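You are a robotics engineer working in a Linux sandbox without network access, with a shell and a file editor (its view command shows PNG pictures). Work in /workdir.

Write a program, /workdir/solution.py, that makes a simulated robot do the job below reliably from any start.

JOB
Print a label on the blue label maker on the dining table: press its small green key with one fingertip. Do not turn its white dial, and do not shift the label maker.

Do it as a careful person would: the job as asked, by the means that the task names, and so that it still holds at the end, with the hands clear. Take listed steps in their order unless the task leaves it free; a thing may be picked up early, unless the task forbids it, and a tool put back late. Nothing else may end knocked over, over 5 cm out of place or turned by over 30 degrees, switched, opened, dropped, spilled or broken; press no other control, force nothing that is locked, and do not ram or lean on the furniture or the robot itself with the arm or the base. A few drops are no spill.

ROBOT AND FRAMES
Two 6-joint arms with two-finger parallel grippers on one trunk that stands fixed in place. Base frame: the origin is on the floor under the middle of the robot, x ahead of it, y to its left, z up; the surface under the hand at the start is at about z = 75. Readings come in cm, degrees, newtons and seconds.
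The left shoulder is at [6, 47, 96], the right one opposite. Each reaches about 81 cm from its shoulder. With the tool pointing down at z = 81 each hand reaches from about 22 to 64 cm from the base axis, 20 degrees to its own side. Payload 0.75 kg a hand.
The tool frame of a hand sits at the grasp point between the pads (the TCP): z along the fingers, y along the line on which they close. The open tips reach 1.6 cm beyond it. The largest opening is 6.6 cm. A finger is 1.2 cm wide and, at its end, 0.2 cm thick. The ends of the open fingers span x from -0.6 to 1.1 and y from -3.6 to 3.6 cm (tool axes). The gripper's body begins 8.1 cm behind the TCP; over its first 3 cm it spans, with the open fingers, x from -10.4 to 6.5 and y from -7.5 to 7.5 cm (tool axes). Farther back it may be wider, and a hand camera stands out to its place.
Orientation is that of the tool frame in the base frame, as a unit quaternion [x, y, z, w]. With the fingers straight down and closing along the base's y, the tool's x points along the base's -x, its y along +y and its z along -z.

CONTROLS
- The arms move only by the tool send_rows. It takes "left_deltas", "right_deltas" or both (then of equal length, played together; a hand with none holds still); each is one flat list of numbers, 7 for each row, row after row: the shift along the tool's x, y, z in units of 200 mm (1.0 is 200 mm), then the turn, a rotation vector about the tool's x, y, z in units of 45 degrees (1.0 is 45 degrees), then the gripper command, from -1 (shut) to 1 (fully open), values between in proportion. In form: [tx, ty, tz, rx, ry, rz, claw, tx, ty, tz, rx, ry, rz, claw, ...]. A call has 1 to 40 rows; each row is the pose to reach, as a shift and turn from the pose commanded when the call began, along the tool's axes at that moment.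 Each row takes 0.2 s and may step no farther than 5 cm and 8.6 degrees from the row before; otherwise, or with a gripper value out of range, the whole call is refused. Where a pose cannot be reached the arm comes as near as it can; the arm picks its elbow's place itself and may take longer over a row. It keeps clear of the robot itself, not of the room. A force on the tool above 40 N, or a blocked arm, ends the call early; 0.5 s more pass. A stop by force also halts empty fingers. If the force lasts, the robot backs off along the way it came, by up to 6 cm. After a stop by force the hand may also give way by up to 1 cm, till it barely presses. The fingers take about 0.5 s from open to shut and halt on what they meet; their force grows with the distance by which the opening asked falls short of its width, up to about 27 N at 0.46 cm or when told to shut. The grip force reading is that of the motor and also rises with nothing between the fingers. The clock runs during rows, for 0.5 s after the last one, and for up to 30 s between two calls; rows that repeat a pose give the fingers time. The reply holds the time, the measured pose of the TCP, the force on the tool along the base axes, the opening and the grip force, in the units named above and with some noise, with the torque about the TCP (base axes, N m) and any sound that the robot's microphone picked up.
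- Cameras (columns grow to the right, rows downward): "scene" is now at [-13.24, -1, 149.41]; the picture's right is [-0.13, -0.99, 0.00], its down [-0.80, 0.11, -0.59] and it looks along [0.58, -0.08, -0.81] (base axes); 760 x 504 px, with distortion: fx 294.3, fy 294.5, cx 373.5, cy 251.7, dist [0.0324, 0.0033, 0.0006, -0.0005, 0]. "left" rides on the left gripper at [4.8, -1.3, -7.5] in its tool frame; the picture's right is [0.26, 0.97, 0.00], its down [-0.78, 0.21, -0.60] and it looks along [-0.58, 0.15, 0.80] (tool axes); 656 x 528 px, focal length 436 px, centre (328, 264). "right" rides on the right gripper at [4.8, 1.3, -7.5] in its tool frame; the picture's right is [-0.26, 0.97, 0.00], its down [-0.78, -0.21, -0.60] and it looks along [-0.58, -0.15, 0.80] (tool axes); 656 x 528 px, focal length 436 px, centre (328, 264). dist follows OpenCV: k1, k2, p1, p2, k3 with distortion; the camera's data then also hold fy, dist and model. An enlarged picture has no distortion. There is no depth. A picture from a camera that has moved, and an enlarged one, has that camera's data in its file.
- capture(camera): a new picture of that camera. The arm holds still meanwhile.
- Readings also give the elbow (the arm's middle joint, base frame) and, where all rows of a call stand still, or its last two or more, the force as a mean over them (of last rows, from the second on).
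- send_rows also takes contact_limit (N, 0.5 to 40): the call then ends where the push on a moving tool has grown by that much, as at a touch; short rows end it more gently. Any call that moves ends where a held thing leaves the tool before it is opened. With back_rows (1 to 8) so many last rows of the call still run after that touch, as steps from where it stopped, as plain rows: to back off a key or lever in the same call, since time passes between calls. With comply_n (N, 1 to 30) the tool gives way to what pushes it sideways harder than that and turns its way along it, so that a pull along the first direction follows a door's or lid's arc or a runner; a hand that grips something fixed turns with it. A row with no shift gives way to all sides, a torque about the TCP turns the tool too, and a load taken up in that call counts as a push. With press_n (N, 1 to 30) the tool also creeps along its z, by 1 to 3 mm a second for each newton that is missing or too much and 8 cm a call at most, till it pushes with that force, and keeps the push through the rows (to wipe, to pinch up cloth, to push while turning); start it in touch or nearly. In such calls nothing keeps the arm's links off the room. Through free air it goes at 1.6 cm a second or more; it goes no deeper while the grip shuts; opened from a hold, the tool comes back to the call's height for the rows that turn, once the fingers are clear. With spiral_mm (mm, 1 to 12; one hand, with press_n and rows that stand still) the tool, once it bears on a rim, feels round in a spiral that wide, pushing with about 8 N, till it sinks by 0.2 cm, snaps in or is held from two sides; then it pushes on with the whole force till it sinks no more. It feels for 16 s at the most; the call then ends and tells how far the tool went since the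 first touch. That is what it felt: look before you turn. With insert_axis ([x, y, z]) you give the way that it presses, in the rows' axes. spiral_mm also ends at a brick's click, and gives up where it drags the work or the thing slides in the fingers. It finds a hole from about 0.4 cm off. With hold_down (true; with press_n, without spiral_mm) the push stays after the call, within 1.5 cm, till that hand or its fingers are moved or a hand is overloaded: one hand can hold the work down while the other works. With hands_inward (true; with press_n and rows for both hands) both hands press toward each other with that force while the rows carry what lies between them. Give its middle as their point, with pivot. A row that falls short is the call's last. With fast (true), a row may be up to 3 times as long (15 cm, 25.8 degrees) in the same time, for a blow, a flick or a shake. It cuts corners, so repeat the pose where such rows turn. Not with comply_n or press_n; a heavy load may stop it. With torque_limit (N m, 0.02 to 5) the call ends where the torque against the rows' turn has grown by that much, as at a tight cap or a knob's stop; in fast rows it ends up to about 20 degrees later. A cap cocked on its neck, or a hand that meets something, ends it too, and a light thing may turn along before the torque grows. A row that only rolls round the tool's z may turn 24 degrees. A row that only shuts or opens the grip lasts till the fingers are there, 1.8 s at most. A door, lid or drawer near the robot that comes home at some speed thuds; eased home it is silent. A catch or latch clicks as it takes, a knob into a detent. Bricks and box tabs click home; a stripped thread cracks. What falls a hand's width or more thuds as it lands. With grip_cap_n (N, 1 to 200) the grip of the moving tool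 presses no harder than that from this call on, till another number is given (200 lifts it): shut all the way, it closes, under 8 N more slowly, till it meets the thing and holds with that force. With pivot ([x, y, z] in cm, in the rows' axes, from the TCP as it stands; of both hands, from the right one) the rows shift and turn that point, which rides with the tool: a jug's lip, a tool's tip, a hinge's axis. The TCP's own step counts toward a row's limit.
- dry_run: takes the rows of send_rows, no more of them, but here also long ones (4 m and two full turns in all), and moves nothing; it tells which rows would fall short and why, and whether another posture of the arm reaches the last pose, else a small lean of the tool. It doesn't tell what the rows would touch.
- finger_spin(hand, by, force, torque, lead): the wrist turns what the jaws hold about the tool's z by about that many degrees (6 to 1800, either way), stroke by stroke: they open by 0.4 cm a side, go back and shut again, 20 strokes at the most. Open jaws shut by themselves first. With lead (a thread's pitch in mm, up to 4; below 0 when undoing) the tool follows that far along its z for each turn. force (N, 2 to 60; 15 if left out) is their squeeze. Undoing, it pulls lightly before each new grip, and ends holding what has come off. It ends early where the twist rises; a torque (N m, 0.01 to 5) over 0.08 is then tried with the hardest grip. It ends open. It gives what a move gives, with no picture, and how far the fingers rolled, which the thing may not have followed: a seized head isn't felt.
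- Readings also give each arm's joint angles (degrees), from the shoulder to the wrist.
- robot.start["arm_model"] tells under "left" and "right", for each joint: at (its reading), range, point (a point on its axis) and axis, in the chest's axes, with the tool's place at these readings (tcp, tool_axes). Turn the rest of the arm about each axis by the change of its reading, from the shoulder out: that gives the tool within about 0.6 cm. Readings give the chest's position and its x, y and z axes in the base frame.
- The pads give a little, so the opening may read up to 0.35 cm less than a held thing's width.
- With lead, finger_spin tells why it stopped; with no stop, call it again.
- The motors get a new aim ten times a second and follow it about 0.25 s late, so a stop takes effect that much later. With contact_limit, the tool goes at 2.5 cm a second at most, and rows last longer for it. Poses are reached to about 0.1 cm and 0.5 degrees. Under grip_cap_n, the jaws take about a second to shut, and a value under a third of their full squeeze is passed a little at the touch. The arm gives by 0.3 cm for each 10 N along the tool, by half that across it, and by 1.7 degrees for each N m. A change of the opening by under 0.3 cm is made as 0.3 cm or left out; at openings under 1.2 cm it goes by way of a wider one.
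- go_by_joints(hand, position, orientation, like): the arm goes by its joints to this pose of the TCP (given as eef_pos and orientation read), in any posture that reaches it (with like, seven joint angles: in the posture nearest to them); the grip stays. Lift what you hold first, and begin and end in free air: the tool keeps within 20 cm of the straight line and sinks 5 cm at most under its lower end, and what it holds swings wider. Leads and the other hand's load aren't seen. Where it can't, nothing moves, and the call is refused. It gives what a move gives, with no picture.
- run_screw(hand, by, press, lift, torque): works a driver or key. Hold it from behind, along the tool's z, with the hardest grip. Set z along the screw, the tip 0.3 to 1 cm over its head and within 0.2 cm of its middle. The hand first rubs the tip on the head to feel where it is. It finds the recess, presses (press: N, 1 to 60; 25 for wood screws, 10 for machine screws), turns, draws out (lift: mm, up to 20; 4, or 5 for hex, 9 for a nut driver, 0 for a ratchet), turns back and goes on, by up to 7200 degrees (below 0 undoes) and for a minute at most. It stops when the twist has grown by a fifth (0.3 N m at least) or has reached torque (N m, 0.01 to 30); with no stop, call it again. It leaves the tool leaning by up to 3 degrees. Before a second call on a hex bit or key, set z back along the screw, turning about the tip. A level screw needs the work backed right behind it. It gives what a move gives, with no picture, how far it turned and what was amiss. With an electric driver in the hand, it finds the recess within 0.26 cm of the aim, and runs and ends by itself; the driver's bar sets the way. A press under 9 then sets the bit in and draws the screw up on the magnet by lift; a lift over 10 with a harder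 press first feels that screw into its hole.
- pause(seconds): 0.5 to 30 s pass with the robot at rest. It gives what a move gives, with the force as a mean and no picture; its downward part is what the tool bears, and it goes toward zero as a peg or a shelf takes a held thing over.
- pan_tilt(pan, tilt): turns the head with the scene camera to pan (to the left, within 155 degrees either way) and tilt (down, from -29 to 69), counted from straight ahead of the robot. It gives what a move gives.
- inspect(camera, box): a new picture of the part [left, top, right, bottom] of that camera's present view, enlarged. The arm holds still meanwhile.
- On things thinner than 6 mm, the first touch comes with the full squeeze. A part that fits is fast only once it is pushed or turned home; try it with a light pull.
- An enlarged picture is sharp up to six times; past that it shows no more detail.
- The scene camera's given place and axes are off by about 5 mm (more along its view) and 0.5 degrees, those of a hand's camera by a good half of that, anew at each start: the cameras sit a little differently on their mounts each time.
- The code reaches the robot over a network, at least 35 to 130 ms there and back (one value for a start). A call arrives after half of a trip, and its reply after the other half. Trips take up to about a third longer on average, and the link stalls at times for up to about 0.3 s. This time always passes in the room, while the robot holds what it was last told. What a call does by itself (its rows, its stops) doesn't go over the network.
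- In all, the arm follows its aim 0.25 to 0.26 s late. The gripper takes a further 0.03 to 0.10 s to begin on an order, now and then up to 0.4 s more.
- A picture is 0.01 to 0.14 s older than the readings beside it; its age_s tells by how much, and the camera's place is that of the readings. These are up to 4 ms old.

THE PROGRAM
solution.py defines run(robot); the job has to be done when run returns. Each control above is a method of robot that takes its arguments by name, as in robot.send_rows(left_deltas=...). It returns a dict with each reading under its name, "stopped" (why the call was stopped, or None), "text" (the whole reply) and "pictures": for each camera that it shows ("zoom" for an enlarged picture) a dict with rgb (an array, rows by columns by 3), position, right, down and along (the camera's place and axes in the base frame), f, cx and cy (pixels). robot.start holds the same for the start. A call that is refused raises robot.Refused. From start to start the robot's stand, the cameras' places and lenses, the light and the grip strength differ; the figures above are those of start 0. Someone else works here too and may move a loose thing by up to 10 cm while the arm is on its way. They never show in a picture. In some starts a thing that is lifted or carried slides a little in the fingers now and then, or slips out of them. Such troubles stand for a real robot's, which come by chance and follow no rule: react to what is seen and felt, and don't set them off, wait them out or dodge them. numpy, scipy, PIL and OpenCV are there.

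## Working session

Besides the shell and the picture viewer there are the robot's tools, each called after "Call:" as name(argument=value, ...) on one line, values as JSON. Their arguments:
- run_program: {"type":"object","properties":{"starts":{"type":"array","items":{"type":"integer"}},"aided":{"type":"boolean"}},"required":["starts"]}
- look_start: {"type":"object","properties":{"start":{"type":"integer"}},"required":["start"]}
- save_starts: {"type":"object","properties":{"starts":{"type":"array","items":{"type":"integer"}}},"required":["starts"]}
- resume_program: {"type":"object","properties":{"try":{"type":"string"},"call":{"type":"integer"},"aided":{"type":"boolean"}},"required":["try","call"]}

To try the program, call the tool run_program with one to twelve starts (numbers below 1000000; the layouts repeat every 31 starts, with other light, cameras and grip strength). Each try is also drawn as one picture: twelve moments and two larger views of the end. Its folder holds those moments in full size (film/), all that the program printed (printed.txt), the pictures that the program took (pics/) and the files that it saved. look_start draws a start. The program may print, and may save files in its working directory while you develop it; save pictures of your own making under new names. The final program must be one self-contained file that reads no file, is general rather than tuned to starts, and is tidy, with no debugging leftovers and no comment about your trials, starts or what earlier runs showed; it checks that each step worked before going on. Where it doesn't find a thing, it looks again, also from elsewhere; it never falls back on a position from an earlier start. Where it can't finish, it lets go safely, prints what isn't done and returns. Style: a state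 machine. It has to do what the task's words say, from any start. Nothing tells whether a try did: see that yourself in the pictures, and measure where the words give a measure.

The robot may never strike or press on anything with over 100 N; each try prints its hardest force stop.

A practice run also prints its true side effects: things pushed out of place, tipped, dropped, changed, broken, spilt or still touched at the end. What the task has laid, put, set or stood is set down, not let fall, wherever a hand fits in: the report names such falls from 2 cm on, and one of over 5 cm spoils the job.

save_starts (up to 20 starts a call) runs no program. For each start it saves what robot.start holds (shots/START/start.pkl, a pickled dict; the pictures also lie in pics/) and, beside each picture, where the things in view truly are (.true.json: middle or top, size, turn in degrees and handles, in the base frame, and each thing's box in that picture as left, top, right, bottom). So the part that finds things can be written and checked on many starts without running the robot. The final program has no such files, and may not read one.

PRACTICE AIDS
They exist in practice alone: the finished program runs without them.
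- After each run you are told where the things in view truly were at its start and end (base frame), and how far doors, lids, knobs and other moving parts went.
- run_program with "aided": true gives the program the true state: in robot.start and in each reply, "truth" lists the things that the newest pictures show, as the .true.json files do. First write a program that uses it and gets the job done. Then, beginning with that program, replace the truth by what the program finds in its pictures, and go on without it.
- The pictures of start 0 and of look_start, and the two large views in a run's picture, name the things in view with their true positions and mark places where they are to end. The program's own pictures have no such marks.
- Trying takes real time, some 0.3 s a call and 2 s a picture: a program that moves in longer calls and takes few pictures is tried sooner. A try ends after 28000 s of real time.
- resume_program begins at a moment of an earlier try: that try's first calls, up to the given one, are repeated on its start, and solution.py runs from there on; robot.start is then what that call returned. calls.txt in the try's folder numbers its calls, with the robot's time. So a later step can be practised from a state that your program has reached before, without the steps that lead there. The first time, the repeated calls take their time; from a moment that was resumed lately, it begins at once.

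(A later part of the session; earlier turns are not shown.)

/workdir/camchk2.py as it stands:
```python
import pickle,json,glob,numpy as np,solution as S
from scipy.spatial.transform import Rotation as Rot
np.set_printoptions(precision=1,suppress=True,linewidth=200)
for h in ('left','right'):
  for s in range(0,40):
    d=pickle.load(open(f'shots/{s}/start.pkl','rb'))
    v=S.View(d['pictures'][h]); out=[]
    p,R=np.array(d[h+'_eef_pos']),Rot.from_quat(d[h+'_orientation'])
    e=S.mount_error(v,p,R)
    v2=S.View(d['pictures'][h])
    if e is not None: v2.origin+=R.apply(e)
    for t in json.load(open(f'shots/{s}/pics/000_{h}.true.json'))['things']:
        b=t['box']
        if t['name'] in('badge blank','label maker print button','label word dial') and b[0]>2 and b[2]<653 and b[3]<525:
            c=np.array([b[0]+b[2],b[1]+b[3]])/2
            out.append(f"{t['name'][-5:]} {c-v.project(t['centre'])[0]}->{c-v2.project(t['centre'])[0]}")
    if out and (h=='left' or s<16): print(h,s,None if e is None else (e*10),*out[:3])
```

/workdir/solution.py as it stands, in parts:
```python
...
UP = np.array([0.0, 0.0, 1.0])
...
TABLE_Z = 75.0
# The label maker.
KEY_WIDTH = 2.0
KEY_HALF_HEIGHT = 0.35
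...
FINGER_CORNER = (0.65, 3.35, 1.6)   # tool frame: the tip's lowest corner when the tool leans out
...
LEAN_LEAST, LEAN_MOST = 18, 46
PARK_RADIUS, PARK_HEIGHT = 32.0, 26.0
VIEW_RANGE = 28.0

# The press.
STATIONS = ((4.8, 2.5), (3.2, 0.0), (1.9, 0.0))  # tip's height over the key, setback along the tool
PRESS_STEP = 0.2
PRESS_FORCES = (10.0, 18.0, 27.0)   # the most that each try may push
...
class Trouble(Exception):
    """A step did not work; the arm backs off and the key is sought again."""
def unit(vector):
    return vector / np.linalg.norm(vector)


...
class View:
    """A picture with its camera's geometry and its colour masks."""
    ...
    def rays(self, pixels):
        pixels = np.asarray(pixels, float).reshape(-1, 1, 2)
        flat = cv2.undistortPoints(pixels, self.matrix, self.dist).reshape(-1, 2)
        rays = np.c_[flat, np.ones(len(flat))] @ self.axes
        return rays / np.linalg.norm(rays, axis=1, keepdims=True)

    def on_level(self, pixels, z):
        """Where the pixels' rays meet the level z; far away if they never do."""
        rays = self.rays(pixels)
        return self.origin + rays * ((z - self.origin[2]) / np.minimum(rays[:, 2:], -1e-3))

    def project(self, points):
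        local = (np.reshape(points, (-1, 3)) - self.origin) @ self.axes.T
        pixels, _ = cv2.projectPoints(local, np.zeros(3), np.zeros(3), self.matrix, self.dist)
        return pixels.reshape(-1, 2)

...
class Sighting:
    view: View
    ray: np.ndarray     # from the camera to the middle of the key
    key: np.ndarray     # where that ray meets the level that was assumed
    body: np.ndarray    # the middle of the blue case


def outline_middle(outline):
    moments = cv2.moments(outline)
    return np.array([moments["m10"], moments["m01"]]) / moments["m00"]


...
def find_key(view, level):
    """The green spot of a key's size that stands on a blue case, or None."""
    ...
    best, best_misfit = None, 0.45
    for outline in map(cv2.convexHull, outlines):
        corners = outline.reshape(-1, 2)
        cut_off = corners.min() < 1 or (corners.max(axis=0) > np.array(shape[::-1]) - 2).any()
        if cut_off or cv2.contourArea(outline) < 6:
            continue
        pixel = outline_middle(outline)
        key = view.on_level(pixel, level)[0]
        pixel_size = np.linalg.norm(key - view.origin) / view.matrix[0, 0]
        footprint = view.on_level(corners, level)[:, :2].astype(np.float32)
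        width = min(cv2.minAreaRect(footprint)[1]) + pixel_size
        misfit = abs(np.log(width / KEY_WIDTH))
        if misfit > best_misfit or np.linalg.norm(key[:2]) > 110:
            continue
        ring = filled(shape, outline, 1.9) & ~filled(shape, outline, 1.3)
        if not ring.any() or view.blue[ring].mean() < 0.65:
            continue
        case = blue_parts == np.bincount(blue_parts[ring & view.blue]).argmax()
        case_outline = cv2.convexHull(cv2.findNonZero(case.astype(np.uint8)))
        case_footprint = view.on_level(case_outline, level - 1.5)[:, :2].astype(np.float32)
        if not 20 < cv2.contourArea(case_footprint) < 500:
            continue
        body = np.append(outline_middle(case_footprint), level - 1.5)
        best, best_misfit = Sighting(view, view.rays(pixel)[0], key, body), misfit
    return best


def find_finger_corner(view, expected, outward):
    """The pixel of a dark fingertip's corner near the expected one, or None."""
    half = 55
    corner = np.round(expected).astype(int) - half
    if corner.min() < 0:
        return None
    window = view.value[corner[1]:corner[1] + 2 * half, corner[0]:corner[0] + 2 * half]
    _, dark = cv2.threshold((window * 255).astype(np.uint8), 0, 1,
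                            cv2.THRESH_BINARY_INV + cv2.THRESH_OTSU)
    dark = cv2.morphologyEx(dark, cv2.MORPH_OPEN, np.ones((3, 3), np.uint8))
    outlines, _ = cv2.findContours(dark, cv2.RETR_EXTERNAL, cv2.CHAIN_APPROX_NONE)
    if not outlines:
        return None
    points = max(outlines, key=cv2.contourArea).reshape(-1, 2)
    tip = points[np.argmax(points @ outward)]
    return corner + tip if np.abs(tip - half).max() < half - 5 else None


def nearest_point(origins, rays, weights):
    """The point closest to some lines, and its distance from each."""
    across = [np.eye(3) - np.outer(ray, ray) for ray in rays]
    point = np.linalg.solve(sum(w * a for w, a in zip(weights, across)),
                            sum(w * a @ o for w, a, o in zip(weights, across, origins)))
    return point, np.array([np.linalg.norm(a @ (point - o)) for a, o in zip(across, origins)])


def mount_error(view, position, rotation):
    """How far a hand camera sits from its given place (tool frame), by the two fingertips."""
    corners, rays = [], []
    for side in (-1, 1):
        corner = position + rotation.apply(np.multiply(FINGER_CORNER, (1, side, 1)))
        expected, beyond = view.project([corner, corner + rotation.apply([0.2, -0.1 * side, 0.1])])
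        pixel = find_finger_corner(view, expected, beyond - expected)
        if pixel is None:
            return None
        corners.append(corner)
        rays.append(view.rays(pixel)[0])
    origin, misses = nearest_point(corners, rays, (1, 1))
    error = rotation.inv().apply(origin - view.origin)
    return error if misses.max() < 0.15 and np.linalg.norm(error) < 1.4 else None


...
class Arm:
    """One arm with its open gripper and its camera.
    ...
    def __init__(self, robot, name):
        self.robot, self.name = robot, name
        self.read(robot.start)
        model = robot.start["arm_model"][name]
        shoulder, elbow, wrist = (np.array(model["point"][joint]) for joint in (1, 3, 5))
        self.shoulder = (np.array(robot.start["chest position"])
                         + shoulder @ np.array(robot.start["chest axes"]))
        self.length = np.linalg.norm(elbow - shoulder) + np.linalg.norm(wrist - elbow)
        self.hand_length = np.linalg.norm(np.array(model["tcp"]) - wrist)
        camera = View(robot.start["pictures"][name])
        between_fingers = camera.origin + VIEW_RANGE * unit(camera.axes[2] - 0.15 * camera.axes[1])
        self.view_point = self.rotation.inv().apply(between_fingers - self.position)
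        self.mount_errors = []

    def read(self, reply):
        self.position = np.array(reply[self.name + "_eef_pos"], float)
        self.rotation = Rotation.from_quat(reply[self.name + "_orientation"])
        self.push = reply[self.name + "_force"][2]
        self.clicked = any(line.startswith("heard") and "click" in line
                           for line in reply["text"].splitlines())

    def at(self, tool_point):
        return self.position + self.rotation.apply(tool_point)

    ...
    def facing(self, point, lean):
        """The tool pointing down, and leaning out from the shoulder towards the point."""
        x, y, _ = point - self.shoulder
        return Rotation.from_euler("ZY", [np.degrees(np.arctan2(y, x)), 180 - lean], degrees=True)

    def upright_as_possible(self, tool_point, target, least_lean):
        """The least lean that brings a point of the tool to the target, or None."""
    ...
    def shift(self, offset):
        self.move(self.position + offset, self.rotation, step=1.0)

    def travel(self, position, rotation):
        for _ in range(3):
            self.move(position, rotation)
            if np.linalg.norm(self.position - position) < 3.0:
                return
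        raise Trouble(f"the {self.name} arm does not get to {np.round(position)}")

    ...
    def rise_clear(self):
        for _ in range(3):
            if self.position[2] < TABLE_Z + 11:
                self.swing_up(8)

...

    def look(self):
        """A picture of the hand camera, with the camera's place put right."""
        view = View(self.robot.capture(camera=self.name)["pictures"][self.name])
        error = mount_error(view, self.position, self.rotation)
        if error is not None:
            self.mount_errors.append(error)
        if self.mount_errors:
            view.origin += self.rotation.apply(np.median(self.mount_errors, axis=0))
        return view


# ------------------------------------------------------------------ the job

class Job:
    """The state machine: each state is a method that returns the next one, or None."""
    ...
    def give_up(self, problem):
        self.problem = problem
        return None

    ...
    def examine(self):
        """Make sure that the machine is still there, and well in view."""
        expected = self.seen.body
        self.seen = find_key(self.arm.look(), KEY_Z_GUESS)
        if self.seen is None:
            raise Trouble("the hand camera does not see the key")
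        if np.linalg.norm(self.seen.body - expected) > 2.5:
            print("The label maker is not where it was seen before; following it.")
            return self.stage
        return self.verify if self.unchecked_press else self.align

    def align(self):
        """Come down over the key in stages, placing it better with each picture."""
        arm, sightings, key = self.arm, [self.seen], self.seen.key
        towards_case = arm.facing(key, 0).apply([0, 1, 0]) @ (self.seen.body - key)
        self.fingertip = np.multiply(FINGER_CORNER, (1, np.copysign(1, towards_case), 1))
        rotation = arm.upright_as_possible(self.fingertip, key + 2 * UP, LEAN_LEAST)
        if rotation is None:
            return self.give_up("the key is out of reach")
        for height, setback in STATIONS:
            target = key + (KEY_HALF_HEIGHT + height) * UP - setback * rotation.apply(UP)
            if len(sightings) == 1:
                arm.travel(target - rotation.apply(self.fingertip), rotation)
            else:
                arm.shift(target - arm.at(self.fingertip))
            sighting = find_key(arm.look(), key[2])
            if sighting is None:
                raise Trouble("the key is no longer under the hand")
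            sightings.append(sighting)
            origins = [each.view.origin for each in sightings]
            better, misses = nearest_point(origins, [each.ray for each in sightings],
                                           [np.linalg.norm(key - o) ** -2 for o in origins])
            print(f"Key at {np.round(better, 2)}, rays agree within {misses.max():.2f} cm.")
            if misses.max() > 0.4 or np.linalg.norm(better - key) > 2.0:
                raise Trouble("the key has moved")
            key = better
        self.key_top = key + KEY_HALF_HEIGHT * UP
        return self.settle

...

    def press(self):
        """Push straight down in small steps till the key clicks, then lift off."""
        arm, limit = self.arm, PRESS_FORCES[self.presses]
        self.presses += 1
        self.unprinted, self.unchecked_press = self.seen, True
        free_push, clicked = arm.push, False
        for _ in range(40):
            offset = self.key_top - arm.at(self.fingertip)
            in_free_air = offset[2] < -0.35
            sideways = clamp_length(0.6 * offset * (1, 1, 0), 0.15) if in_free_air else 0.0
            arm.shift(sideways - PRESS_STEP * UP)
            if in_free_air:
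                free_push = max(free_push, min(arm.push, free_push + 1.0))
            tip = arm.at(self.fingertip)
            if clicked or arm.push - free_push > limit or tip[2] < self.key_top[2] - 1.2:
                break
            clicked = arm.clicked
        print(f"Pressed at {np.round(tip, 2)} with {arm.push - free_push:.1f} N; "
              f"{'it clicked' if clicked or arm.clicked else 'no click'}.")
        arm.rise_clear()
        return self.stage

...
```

View /workdir/t.png

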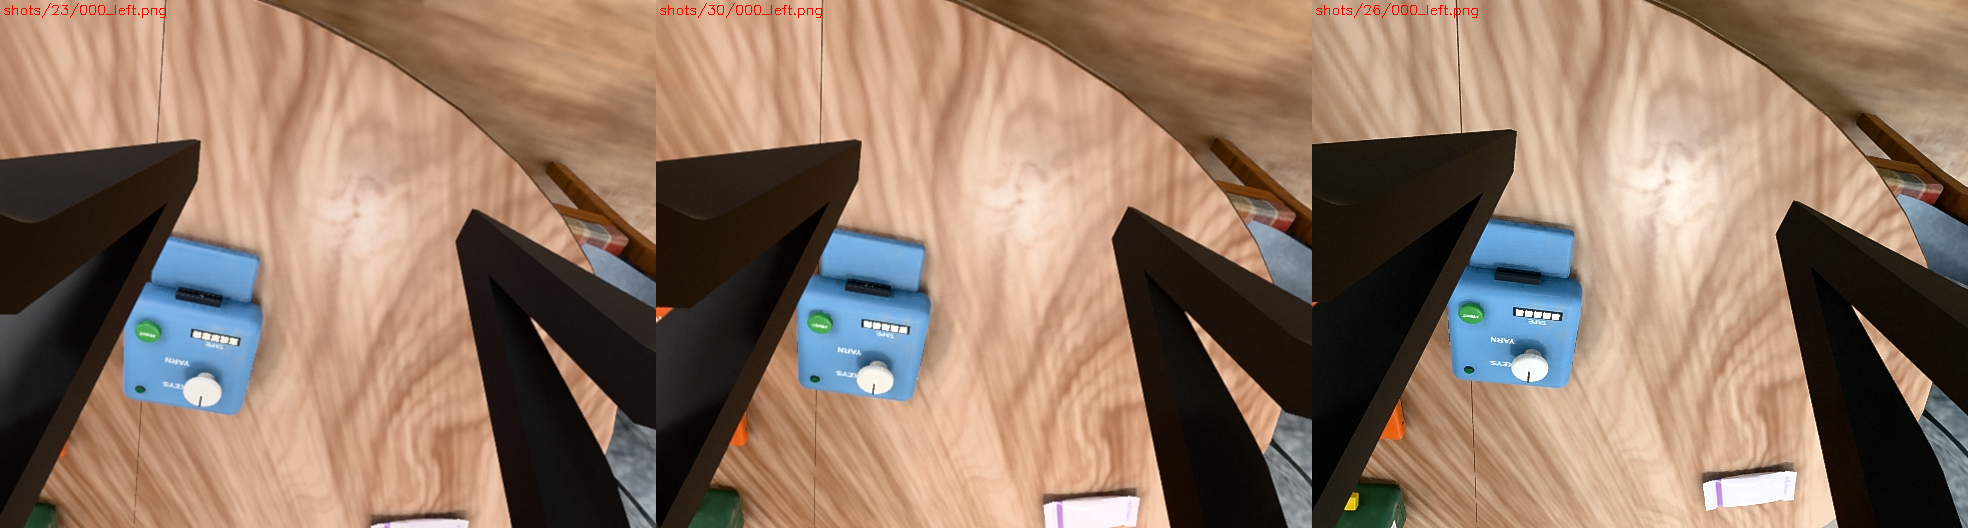

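```bash
cd /workdir; sed -i "s/b=t\['box'\]/b=t.get('box',[0,0,0,0])/" camchk2.py; python camchk2.py; python - <<'E'
import pickle,json,numpy as np,cv2,solution as S
for s in (2,9,23,26,30):
    d=pickle.load(open(f'shots/{s}/start.pkl','rb')); v=S.View(d['pictures']['left'])
    g=S.find_key(v,79.4)
    t=[t for t in json.load(open(f'shots/{s}/pics/000_left.true.json'))['things'] if 'button' in t['name']]
    print(s,v.project(g.key).round(1),t and (t[0].get('box'),v.project(t[0]['centre']).round(1)))
E
```

```text
left 0 None  dial [ 5.4 13.7]->[ 5.4 13.7]
left 2 None utton [15.1 16.9]->[15.1 16.9]  dial [ 5.9 19.9]->[ 5.9 19.9]
left 3 [-4.   0.3  5. ]  dial [-11.9  16.3]->[-9.1 14.5]
left 5 [-1.7 -0.1  1.5]  dial [13.6  6.7]->[13.9  6.6]
left 6 [-4.3  0.7 -2. ]  dial [-20.6   6.3]->[-20.7  11.5]
left 7 [-1.1  2.1 -0.3]  dial [18.7 -0.6]->[21.3  1.2]
left 9 None utton [6.7 3. ]->[6.7 3. ]  dial [8.5 1.1]->[8.5 1.1]
left 10 [ 0.5 -3.  -5.9]  dial [24.5  8. ]->[18.7 11.9]
left 11 [ 1.9  0.  -4.7]  dial [11.4 -0.1]->[9.3 2.2]
left 12 [-6.6 -0.6  3.3] utton [-1.9 17.1]->[-1.2 20.9]  dial [-11.1  16.5]->[-11.4  19. ]
left 13 [ 1.3  2.9 -2.6]  dial [-0.7 -2.6]->[ 1.7 -1. ]
left 16 [-5.6  3.2  3.2]  dial [-25.5  -6.5]->[-19.5  -3. ]
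left 17 [ 0.8  0.4 -3.2] utton [-1.   8.4]->[-2.  10.6]  dial [-4.8  3.9]->[-5.2  6.5]
left 18 [-2.2 -2.2  2.4]  dial [32.1 -8. ]->[30.3 -8.5]
left 21 [0.8 0.7 0.5]  dial [-8.8  1.6]->[-7.8  0.8]
left 23 [ 0.5 -1.4 -3.4] utton [-3.8 19.7]->[-6.8 21.8]  dial [-6.5 22. ]->[-8.8 24.3]
left 25 [-1.  -1.1 -0.6]  dial [-21.1  12.4]->[-22.6  13.4]
left 26 [-2.2 -2.6 -2.9] utton [5.4 6.8]->[ 1.2 10.2]  dial [8.  4.1]->[4.3 7.6]
left 27 [-3.7  1.2  5.1]  dial [-28.4  -4.4]->[-26.   -4.9]
left 28 [-1.4  3.3 -0.7]  dial [ 5.1 12.2]->[ 8.5 14.5]
left 29 [ 1.5  2.3 -1.3]  dial [ 8.1 10.8]->[10.5 11.3]
left 30 [ 0.8 -1.9 -5.1] utton [ 9.2 14.9]->[ 5.1 17.7]  dial [ 9.2 14.5]->[ 6.1 17.8]
left 31 [0.9 0.2 1.3]  dial [17.  11.5]->[17.9  9.7]
left 32 [ 1.5 -0.4 -6.6] utton [12.5 -0.2]->[9.  3.6]  dial [ 2.1 -2.5]->[-0.1  2. ]
left 33 None  dial [10.3 13.5]->[10.3 13.5]
left 34 [ 2.   0.6 -7.1]  dial [-3.6 12.8]->[-5.2 16.8]
left 37 [-3.3  0.7  3.8]  dial [-25.3  14.3]->[-23.6  14.3]
left 38 [-0.4 -2.3  1.1]  dial [20.3  3. ]->[17.6  1.7]
right 0 [-4.1  1.4  6. ] blank [ 0.9 -8.4]->[ 4.7 -9.8] blank [ 2.4 -8.4]->[  5.6 -10.4]
right 1 [-2.8  2.8  1.6] blank [-5.   3.7]->[-1.7  3.9] blank [-4.3  3.4]->[-1.3  3.4]
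right 2 [-1.3  1.4 -1.2] blank [6.3 0.7]->[8.1 2.4] blank [-3.2 -0.3]->[-1.5  1.3] blank [-1.7 -1.3]->[-0.2  0.1]
right 3 [-1.6  1.   2.9] blank [-1.  24.5]->[ 1.3 23. ] blank [ 0.1 26.1]->[ 2.  24.4] blank [ 1.5 27.4]->[ 3.1 25.5]
right 4 [ 4.3  2.1 -1.6] blank [ 0.3 -0.4]->[ 0.8 -2.8] blank [-0.4 -0.5]->[ 0.3 -2.3]
right 5 [ 2.4 -2.8  1.2] blank [  6.2 -11.7]->[  2.8 -13.7] blank [  5.3 -12.8]->[  2.2 -14.7]
right 6 [ 2.1 -1.  -2.7] blank [ 4.1 -2.8]->[ 1.2 -2.4] blank [ 2.  -5.4]->[-0.3 -4.4] blank [ 2.8 -7.1]->[ 1.  -5.9]
right 7 [-1.4  0.9  4.4] blank [12.6  1.5]->[14.4 -1.1] blank [14.8  0.4]->[16.3 -2.4]
right 8 [-4.6 -2.6  2.3] blank [ 6.9 14.4]->[ 6.5 17.5] blank [ 8.8 15.3]->[ 8.1 17.3] blank [10.4 16.4]->[ 9.5 17.7]
right 9 [-1.1  4.2 -0.7] blank [-22.4 -21.7]->[-18.3 -21.3] blank [-24.8 -21.9]->[-21.1 -21.5]
right 10 [ 3.2  3.1 -1.5] blank [16.4  0.5]->[18.6 -2.1] blank [13.7  1.7]->[15.9 -0. ] blank [11.3  3.5]->[13.4  2.4]
right 11 [-1.7  1.5  2.6] blank [-2.7 29.9]->[ 0.5 28.6] blank [ 0.8 29.9]->[ 3.5 28.3] blank [ 4.4 30.2]->[ 6.6 28.6]
right 12 [-0.9  0.1 -3.4] blank [-10.6  11.9]->[-10.4  15.1] blank [-7.7 10.3]->[-7.4 13.4] blank [-5.4  9. ]->[-5.1 12.1]
right 13 [2.  0.7 1.3] blank [16.9 -2.4]->[17.1 -4.7] blank [18.1 -2.7]->[18.3 -4.8]
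right 14 [ 4.6  4.2 -6.4] blank [ 4.7 -4. ]->[ 5.4 -3.5] blank [ 1.1 -5.8]->[ 2.1 -4.5]
right 15 [-1.6  2.1 -4.4] blank [ 19.2 -21.6]->[ 20.9 -17.6] blank [ 19.7 -22.8]->[ 21.5 -18.9]
2 [[138.5 255.4]] ([129, 243, 150, 267], array([[124.4, 238.1]]))
9 [[155. 272.]] ([141, 260, 170, 284], array([[148.8, 269. ]]))
23 [[147.7 331.4]] ([135, 321, 162, 343], array([[152.3, 312.3]]))
26 [[159. 313.]] ([146, 303, 173, 324], array([[154.1, 306.7]]))
30 [[163.7 322.8]] ([151, 312, 177, 334], array([[154.8, 308.1]]))
```

```bash
cd /workdir; cat > fit0.py <<'E'
import json,numpy as np,cv2,solution as S,pickle
from scipy.spatial.transform import Rotation as Rot
from scipy.optimize import least_squares
np.set_printoptions(precision=2,suppress=True,linewidth=200)
def load(f):
    d=json.load(open(f+'.json')); d['rgb']=cv2.imread(f+'.png')[...,::-1]; return d
obs=[]
for n in ('003','007','009','018'):
    d=load(f'runs/003_start0/pics/{n}_left'); v=S.View(d)
    hsv=cv2.cvtColor(np.ascontiguousarray(d['rgb']),cv2.COLOR_RGB2HSV).astype(int)
    def blob(m,P,minA=300):
        q=v.project(P)[0]
        cs=[cv2.convexHull(c) for c in cv2.findContours(m.astype(np.uint8),0,2)[0] if cv2.contourArea(c)>minA]
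        if not cs: return
        c=min(cs,key=lambda c:np.linalg.norm(S.outline_middle(c)-q)); p=S.outline_middle(c)
        if np.linalg.norm(p-q)<50: obs.append((v,np.array(P),p)); print(n,P,p,p-q)
    if n!='007':blob(v.green,[51.5,4.5,79.35])
    if n in('003','007'): blob((hsv[...,0]>130)&(hsv[...,0]<152)&(hsv[...,1]>120),[69.4,-25.5,75.4])
    if n=='003': blob((hsv[...,0]>17)&(hsv[...,0]<30)&(hsv[...,1]>150),[62.2,-25.5,75.4])
d=pickle.load(open('shots/0/start.pkl','rb')); v=S.View(d['pictures']['left'])
obs.append((v,np.array([56.5,10,80.3]),v.project([56.5,10,80.3])[0]+[5.4,13.7]))
p,R=np.array(d['left_eef_pos']),Rot.from_quat(d['left_orientation'])
obs.append((v,p+R.apply([.65,-3.35,1.6]),np.array([171,131.]))); obs.append((v,p+R.apply([.65,3.35,1.6]),np.array([479,210.])))
def res(x):
    o=[]
    for v,P,p in obs:
        l=Rot.from_rotvec(x[:3],degrees=True).apply(v.axes@(P-v.origin)-x[3:6]); o+=list(v.matrix[:2,2]+435.8*l[:2]/l[2]-p)
    return np.array(o)
s=least_squares(res,np.zeros(6)); print(s.x); print(s.fun.reshape(-1,2))
E
python fit0.py
```

```text
003 [51.5, 4.5, 79.35] [296.64 243.4 ] [12.87  0.5 ]
003 [69.4, -25.5, 75.4] [139.48 439.95] [ 3.47 -9.35]
003 [62.2, -25.5, 75.4] [ 92.34 402.12] [  6.36 -12.39]
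007 [69.4, -25.5, 75.4] [202.1  297.22] [-3.96 -8.07]
009 [51.5, 4.5, 79.35] [483.8   87.33] [ 7.84 -5.04]
018 [51.5, 4.5, 79.35] [462.15 206.38] [-6.19 -0.63]
[-0.13  1.89  1.71  0.59  0.01  0.62]
[[ -8.62  -1.49]
 [  0.09   4.41]
 [ -1.51   5.57]
 [ 10.47   5.56]
 [ -1.33  -1.28]
 [  7.     1.17]
 [ -0.43 -17.73]
 [  1.22   0.31]
 [ -5.6    2.03]]
```

```bash
cd /workdir; python - <<'E'
import re
s=open('solution.py').read()
s=s.replace('''    ray: np.ndarray     # from the camera to the middle of the key
    key: np.ndarray     # where that ray meets the level that was assumed
    body: np.ndarray    # the middle of the blue case
''','''    key: np.ndarray             # the key's middle, on the level that was assumed
    key_by_size: np.ndarray     # the same by its apparent width, for close views
    body: np.ndarray            # the middle of the blue case
''')
s=s.replace('''        pixel_size = np.linalg.norm(key - view.origin) / view.matrix[0, 0]
        footprint = view.on_level(corners, level)[:, :2].astype(np.float32)
        width = min(cv2.minAreaRect(footprint)[1]) + pixel_size
        misfit = abs(np.log(width / KEY_WIDTH))
''','''        ray, rays = view.rays(pixel)[0], view.rays(corners)
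        sideways = rays @ unit(np.cross(ray, UP)) / (rays @ ray)
        distance = KEY_WIDTH / (np.ptp(sideways) + 0.7 / view.matrix[0, 0])
        misfit = abs(np.log(np.linalg.norm(key - view.origin) / distance))
''')
s=s.replace("Sighting(view, view.rays(pixel)[0], key, body), misfit","Sighting(view, key, view.origin + distance * ray, body), misfit")
open('solution.py','w').write(s)
E
cat > fit1.py <<'E'
import json,numpy as np,cv2,solution as S,pickle,glob
from scipy.spatial.transform import Rotation as Rot
np.set_printoptions(precision=2,suppress=True,linewidth=200)
def load(f):
    d=json.load(open(f+'.json')); d['rgb']=cv2.imread(f+'.png')[...,::-1]; return d
d=pickle.load(open('shots/0/start.pkl','rb')); v0=S.View(d['pictures']['left'])
p0,R0=np.array(d['left_eef_pos']),Rot.from_quat(d['left_orientation'])
for f in sorted(glob.glob('runs/00[34]_start0/pics/*_left.png')):
    v=S.View(load(f[:-4])); M=Rot.from_matrix(v.axes.T@v0.axes); R=M*R0; p=v.origin+M.apply(p0-v0.origin)
    e=S.mount_error(v,p,R)
    if e is not None: v.origin+=R.apply(e)
    g=S.find_key(v,79.4); tip=p+R.apply(S.FINGER_CORNER)
    print(f[5:8],f[-12:],e,g and g.key,g and g.key_by_size,'tip',tip,g and g.key_by_size-tip)
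E
python fit1.py
```

```text
003 000_left.png None None None tip [36.97 21.61 97.21] None
003 003_left.png [-0.38  0.27  0.66] [51.97  5.39 79.4 ] [51.15  5.97 80.86] tip [45.87 14.45 92.25] [  5.28  -8.48 -11.39]
003 007_left.png None None None tip [51.39  4.39 87.16] None
003 009_left.png None [51.39  4.73 79.4 ] [50.33  4.86 80.76] tip [51.89  4.07 83.04] [-1.56  0.79 -2.28]
003 018_left.png None [51.36  4.38 79.4 ] [50.17  4.63 80.38] tip [51.3   4.64 79.67] [-1.13 -0.01  0.71]
003 023_left.png None [51.2  4.4 79.4] [50.19  4.6  80.23] tip [51.32  4.58 79.54] [-1.13  0.02  0.69]
003 027_left.png None [51.09  4.42 79.4 ] [50.2   4.6  80.12] tip [51.36  4.57 79.36] [-1.16  0.04  0.76]
003 033_left.png None [51.18  4.32 79.4 ] [50.29  4.51 80.11] tip [51.44  4.47 79.35] [-1.15  0.04  0.77]
003 036_left.png None [51.28  4.35 79.4 ] [50.92  4.44 79.7 ] tip [50.58  5.26 79.68] [ 0.34 -0.82  0.02]
003 038_left.png [-0.37  0.28  0.62] [51.81  5.53 79.4 ] [51.    6.08 80.86] tip [46.02 14.09 91.83] [  4.98  -8.   -10.98]
004 000_left.png None None None tip [36.97 21.61 97.21] None
004 006_left.png [-0.38  0.27  0.66] [51.98  5.4  79.4 ] [51.19  5.96 80.81] tip [45.95 14.43 92.22] [  5.24  -8.47 -11.4 ]
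```

```bash
cd /workdir; cat > fit2.py <<'E'
import json,numpy as np,cv2,solution as S,pickle,glob
from scipy.spatial.transform import Rotation as Rot
np.set_printoptions(precision=2,suppress=True,linewidth=200)
def load(f):
    d=json.load(open(f+'.json')); d['rgb']=cv2.imread(f+'.png')[...,::-1]; return d
def dbg(view,position,rotation):
    cs,rs,px=[],[],[]
    for side in (-1, 1):
        corner = position + rotation.apply(np.multiply(S.FINGER_CORNER, (1, side, 1)))
        expected, beyond = view.project([corner, corner + rotation.apply([0.2, -0.1 * side, 0.1])])
        pixel = S.find_finger_corner(view, expected, beyond - expected); px+=[pixel,S.unit(beyond-expected)]
        if pixel is None: return px,None,None
        cs.append(corner); rs.append(view.rays(pixel)[0])
    o,m=S.nearest_point(cs,rs,(1,1)); return px,rotation.inv().apply(o-view.origin),m
if __name__=='__main__':
  d=pickle.load(open('shots/0/start.pkl','rb')); v0=S.View(d['pictures']['left'])
  p0,R0=np.array(d['left_eef_pos']),Rot.from_quat(d['left_orientation'])
  for f in sorted(glob.glob('runs/003_start0/pics/*_left.png')):
    v=S.View(load(f[:-4])); M=Rot.from_matrix(v.axes.T@v0.axes); R=M*R0; p=v.origin+M.apply(p0-v0.origin)
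    print(f[-12:],*dbg(v,p,R))
  for h in('left','right'):
    o=[]
    for s in range(40):
      d=pickle.load(open(f'shots/{s}/start.pkl','rb')); px,e,m=dbg(S.View(d['pictures'][h]),np.array(d[h+'_eef_pos']),Rot.from_quat(d[h+'_orientation']))
      o.append(np.nan if m is None else m.max())
    print(h,np.array(o))
E
python fit2.py
```

```text
000_left.png [array([237, 169]), array([ 0.58, -0.82]), array([478, 210]), array([-0.12, -0.99])] [ 0.82 -0.91 -1.43] [0.22 0.22]
003_left.png [array([170, 132]), array([ 0.58, -0.82]), array([477, 210]), array([-0.12, -0.99])] [-0.38  0.27  0.66] [0.03 0.03]
007_left.png [None, array([ 0.58, -0.82])] None None
009_left.png [None, array([ 0.58, -0.82])] None None
018_left.png [array([170, 132]), array([ 0.58, -0.82]), array([455, 163]), array([-0.12, -0.99])] [-0.38  0.6  -0.52] [0.45 0.45]
023_left.png [array([170, 132]), array([ 0.58, -0.82]), array([443, 167]), array([-0.12, -0.99])] [-0.13  0.7  -0.94] [0.38 0.38]
027_left.png [array([170, 132]), array([ 0.58, -0.82]), array([451, 173]), array([-0.12, -0.99])] [-0.22  0.6  -0.6 ] [0.33 0.33]
033_left.png [array([170, 132]), array([ 0.58, -0.82]), array([455, 173]), array([-0.12, -0.99])] [-0.29  0.56 -0.45] [0.33 0.33]
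036_left.png [array([170, 132]), array([ 0.58, -0.82]), array([441, 185]), array([-0.12, -0.99])] [ 0.07  0.65 -0.84] [0.16 0.16]
038_left.png [array([170, 132]), array([ 0.58, -0.82]), array([476, 209]), array([-0.12, -0.99])] [-0.37  0.28  0.62] [0.02 0.02]
left [0.22 0.03  nan 0.01 0.02 0.04 0.02 0.02 0.01  nan 0.02 0.03 0.02 0.01 0.02 0.01 0.01 0.03 0.06 0.03 0.03 0.04 0.01 0.02 0.01 0.01 0.01 0.   0.   0.01 0.   0.02 0.01  nan 0.01 0.01 0.02 0.01 0.01
 0.03]
right [0.02 0.01 0.03 0.02 0.03 0.01 0.03 0.01 0.01 0.01 0.02 0.02 0.02 0.03 0.01 0.03 0.01 0.03 0.02 0.02 0.02 0.03 0.03 0.02 0.01 0.02 0.   0.   0.02 0.01 0.03 0.02 0.03 0.02 0.03 0.   0.   0.01 0.01
 0.01]
```

```bash
cd /workdir; python - <<'E'
s=open('solution.py').read()
s=s.replace('''    _, dark = cv2.threshold((window * 255).astype(np.uint8), 0, 1,
                            cv2.THRESH_BINARY_INV + cv2.THRESH_OTSU)
    dark = cv2.morphologyEx(dark, cv2.MORPH_OPEN, np.ones((3, 3), np.uint8))
''','''    finger, background = np.percentile(window, (8, 75))
    dark = (window < finger + 0.35 * (background - finger)).astype(np.uint8)
    dark = cv2.morphologyEx(dark, cv2.MORPH_OPEN, np.ones((3, 3), np.uint8))
''')
s=s.replace("misses.max() < 0.15 and","misses.max() < 0.08 and").replace("KEY_WIDTH = 2.0","KEY_WIDTH = 2.2")
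open('solution.py','w').write(s)
E
python fit2.py; sed -i 's/if e is not None: v.origin+=R.apply(e)/v.origin+=R.apply([-.38,.27,.64])/' fit1.py; python fit1.py; python offl.py | tail -3
```

```text
000_left.png [array([169, 132]), array([ 0.58, -0.82]), array([478, 211]), array([-0.12, -0.99])] [-0.4   0.27  0.72] [0.03 0.03]
003_left.png [array([169, 132]), array([ 0.58, -0.82]), array([478, 210]), array([-0.12, -0.99])] [-0.41  0.27  0.71] [0.02 0.02]
007_left.png [array([169, 132]), array([ 0.58, -0.82]), array([478, 210]), array([-0.12, -0.99])] [-0.4   0.27  0.71] [0.02 0.02]
009_left.png [array([169, 132]), array([ 0.58, -0.82]), array([478, 210]), array([-0.12, -0.99])] [-0.4   0.27  0.71] [0.02 0.02]
018_left.png [array([169, 132]), array([ 0.58, -0.82]), array([470, 197]), array([-0.12, -0.99])] [-0.36  0.37  0.31] [0.1 0.1]
023_left.png [array([169, 132]), array([ 0.58, -0.82]), array([481, 202]), array([-0.12, -0.99])] [-0.5   0.27  0.69] [0.07 0.07]
027_left.png [array([169, 132]), array([ 0.58, -0.82]), array([459, 198]), array([-0.12, -0.99])] [-0.17  0.46 -0.01] [0.06 0.06]
033_left.png [array([169, 132]), array([ 0.58, -0.82]), array([484, 202]), array([-0.12, -0.99])] [-0.54  0.25  0.77] [0.07 0.07]
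036_left.png [array([169, 132]), array([ 0.58, -0.82]), array([445, 192]), array([-0.12, -0.99])] [ 0.03  0.61 -0.57] [0.09 0.09]
038_left.png [array([169, 132]), array([ 0.58, -0.82]), array([477, 210]), array([-0.12, -0.99])] [-0.39  0.28  0.68] [0.03 0.03]
left [0.03 0.02 0.01 0.01 0.01 0.04 0.01 0.02 0.02 0.02 0.03 0.02 0.03 0.   0.03 0.02 0.01 0.02 0.01 0.03 0.03 0.05 0.01 0.03 0.01 0.   0.01 0.01 0.01 0.   0.   0.02 0.   0.03 0.01 0.   0.03 0.01 0.
 0.02]
right [0.02 0.   0.02 0.01 0.03 0.03 0.03 0.   0.01 0.02 0.02 0.03 0.02 0.01 0.02 0.03 0.02 0.02 0.02 0.01 0.03 0.03 0.02 0.02 0.02 0.03 0.   0.01 0.02 0.01 0.04 0.02 0.03 0.03 0.03 0.   0.01 0.02 0.01
 0.02]
003 000_left.png [-0.4   0.27  0.72] None None tip [36.97 21.61 97.21] None
003 003_left.png [-0.41  0.27  0.71] [51.97  5.39 79.4 ] [52.26  5.19 78.89] tip [45.87 14.45 92.25] [  6.39  -9.25 -13.36]
003 007_left.png [-0.4   0.27  0.71] None None tip [51.39  4.39 87.16] None
003 009_left.png [-0.4   0.27  0.71] [51.67  4.56 79.4 ] [51.66  4.56 79.41] tip [51.89  4.07 83.04] [-0.23  0.49 -3.63]
003 018_left.png None [51.44  4.29 79.4 ] [51.54  4.27 79.32] tip [51.3   4.64 79.67] [ 0.24 -0.37 -0.35]
003 023_left.png [-0.5   0.27  0.69] [51.28  4.3  79.4 ] [51.56  4.24 79.17] tip [51.32  4.58 79.54] [ 0.24 -0.34 -0.37]
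003 027_left.png [-0.17  0.46 -0.01] [51.17  4.33 79.4 ] [51.57  4.24 79.07] tip [51.36  4.57 79.36] [ 0.21 -0.33 -0.29]
003 033_left.png [-0.54  0.25  0.77] [51.26  4.22 79.4 ] [51.67  4.14 79.07] tip [51.44  4.47 79.35] [ 0.23 -0.33 -0.28]
003 036_left.png None [51.31  4.3  79.4 ] [52.38  4.05 78.49] tip [50.58  5.26 79.68] [ 1.81 -1.21 -1.19]
003 038_left.png [-0.39  0.28  0.68] [51.79  5.53 79.4 ] [52.08  5.33 78.88] tip [46.02 14.09 91.83] [  6.06  -8.75 -12.95]
004 000_left.png [-0.4   0.27  0.72] None None tip [36.97 21.61 97.21] None
004 006_left.png [-0.39  0.28  0.68] [51.99  5.4  79.4 ] [52.3   5.18 78.84] tip [45.95 14.43 92.22] [  6.35  -9.25 -13.38]
40 [ 0.   -0.02  0.    1.02  3.37 -1.5 ] [0.93 0.53 0.   1.05 0.57 0.  ] [1.83 1.24 0.   3.24 4.7  1.5 ] {('scene', 'radial'), ('right', None), ('left', None)} 1.0363833904266357
left 40 [-0.12  0.06  0.  ] [0.28 0.16 0.36] 0.8675073695451417
right 40 [-0.03  0.1   0.02] [0.24 0.19 0.3 ] 0.8855659397422004
```

```bash
cd /workdir; python - <<'E'
s=open('solution.py').read()
a=s.index("    def align(self):"); b=s.index("    def press(self):")
s=s[:a]+'''    def hover(self):
        """Hold one fingertip over the key, with the other finger on the side away from the case."""
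        arm, key = self.arm, self.seen.key_by_size
        towards_case = arm.facing(key, 0).apply([0, 1, 0]) @ (self.seen.body - self.seen.key)
        self.fingertip = np.multiply(FINGER_CORNER, (1, np.copysign(1, towards_case), 1))
        self.key_top = key + KEY_HALF_HEIGHT * UP
        rotation = arm.upright_as_possible(self.fingertip, self.key_top + 2 * UP, LEAN_LEAST)
        if rotation is None:
            return self.give_up("the key is out of reach")
        target = self.key_top + HOVER_HEIGHT * UP - HOVER_SETBACK * rotation.apply(UP)
        arm.travel(target - rotation.apply(self.fingertip), rotation)
        self.track_key(tolerance=3.5)
        return self.descend

    def track_key(self, tolerance):
        """Place the key afresh from a close picture; gives the fingertip's offset from its top."""
        sighting = find_key(self.arm.look(), self.key_top[2] - KEY_HALF_HEIGHT)
        if sighting is None:
            raise Trouble("the key is no longer under the hand")
        key_top = sighting.key_by_size + KEY_HALF_HEIGHT * UP
        if np.linalg.norm(key_top - self.key_top) > tolerance:
            raise Trouble("the key has moved")
        self.key_top = key_top
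        return self.arm.at(self.fingertip) - key_top

    def descend(self):
        """Come down in stages, steering by each picture, till the tip is just over the key."""
        for height in DESCENT_HEIGHTS:
            self.arm.shift(self.key_top + height * UP - self.arm.at(self.fingertip))
            offset = self.track_key(tolerance=1.2)
            off_centre = np.linalg.norm(offset[:2])
            if off_centre < 0.25 and offset[2] < 1.25:
                break
        if off_centre > 0.5 or offset[2] > 2.0:
            raise Trouble("the fingertip does not settle over the key")
        print(f"Key at {np.round(self.key_top, 2)}; the {self.arm.name} fingertip is "
              f"{offset[2]:.2f} cm over it and {off_centre:.2f} cm off centre.")
        return self.press

'''+s[b:]
s=s.replace("self.align","self.hover")
s=s.replace('''STATIONS = ((4.8, 2.5), (3.2, 0.0), (1.9, 0.0))  # tip's height over the key, setback along the tool
''','''HOVER_HEIGHT, HOVER_SETBACK = 3.0, 3.5  # over the key, and back along the tool
DESCENT_HEIGHTS = (2.8, 1.8, 1.1, 0.9, 0.8, 0.7)
''')
s=s.replace('''        self.mount_errors = []
''','''        self.mount_errors = []
        self.calibrate(camera)
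''')
a=s.index("    def look(self):"); b=s.index("# ------------------------------------------------------------------ the job")
s=s[:a]+'''    def calibrate(self, view):
        error = mount_error(view, self.position, self.rotation)
        if error is not None:
            self.mount_errors.append(error)

    def look(self):
        """A picture of the hand camera, with the camera's place put right."""
        view = View(self.robot.capture(camera=self.name)["pictures"][self.name])
        if self.position[2] > CLEAR_Z:
            self.calibrate(view)
        if self.mount_errors:
            view.origin += self.rotation.apply(np.median(self.mount_errors, axis=0))
        return view


'''+s[b:]
s=s.replace("TABLE_Z + 11:","CLEAR_Z:").replace("VIEW_RANGE = 28.0\n","CLEAR_Z = TABLE_Z + 11.0            # from here up the fingers are well clear of the machine\nVIEW_RANGE = 28.0\n")
open('main.py','w').write(s)
E
cat > devtail.py <<'E'


_move=Arm.move; _track=Job.track_key; _swing=Arm.swing_up; _read=Arm.read; _look=Arm.look
_J={}
def _r(self,reply):
    _read(self,reply); self._reply=reply
def _m(self,p,R,step=3.5):
    _move(self,p,R,step); j=_J['j']; r=self._reply
    tip=self.at(j.fingertip) if j.fingertip is not None else self.position
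    t=[(x.get('now'),x['centre']) for x in r.get('truth',[]) if 'button' in x['name']]
    print('   mv',self.name,r['clock'],'short',np.round(self.position-p,2),'tip',np.round(tip,2),'lean',round(np.degrees(np.arccos(-self.rotation.apply(UP)[2])),1),r[self.name+'_force'],'CLICK' if self.clicked else '',t)
def _t(self,tolerance):
    o=_track(self,tolerance); print('   track',np.round(self.key_top,2),'offset',np.round(o,2)); return o
def _s(self,a):
    if self.position[2]<82.5: self.robot.capture(camera=self.name)
    _swing(self,a)
Arm.move=_m; Job.track_key=_t; Arm.swing_up=_s; Arm.read=_r
def run(robot):
    _J['j']=j=Job(robot); j.run(); print('mount',[np.round(a.mount_errors,2).tolist() for a in j.arms])
E
cat main.py devtail.py > solution.py
```

```text
(no output)
```

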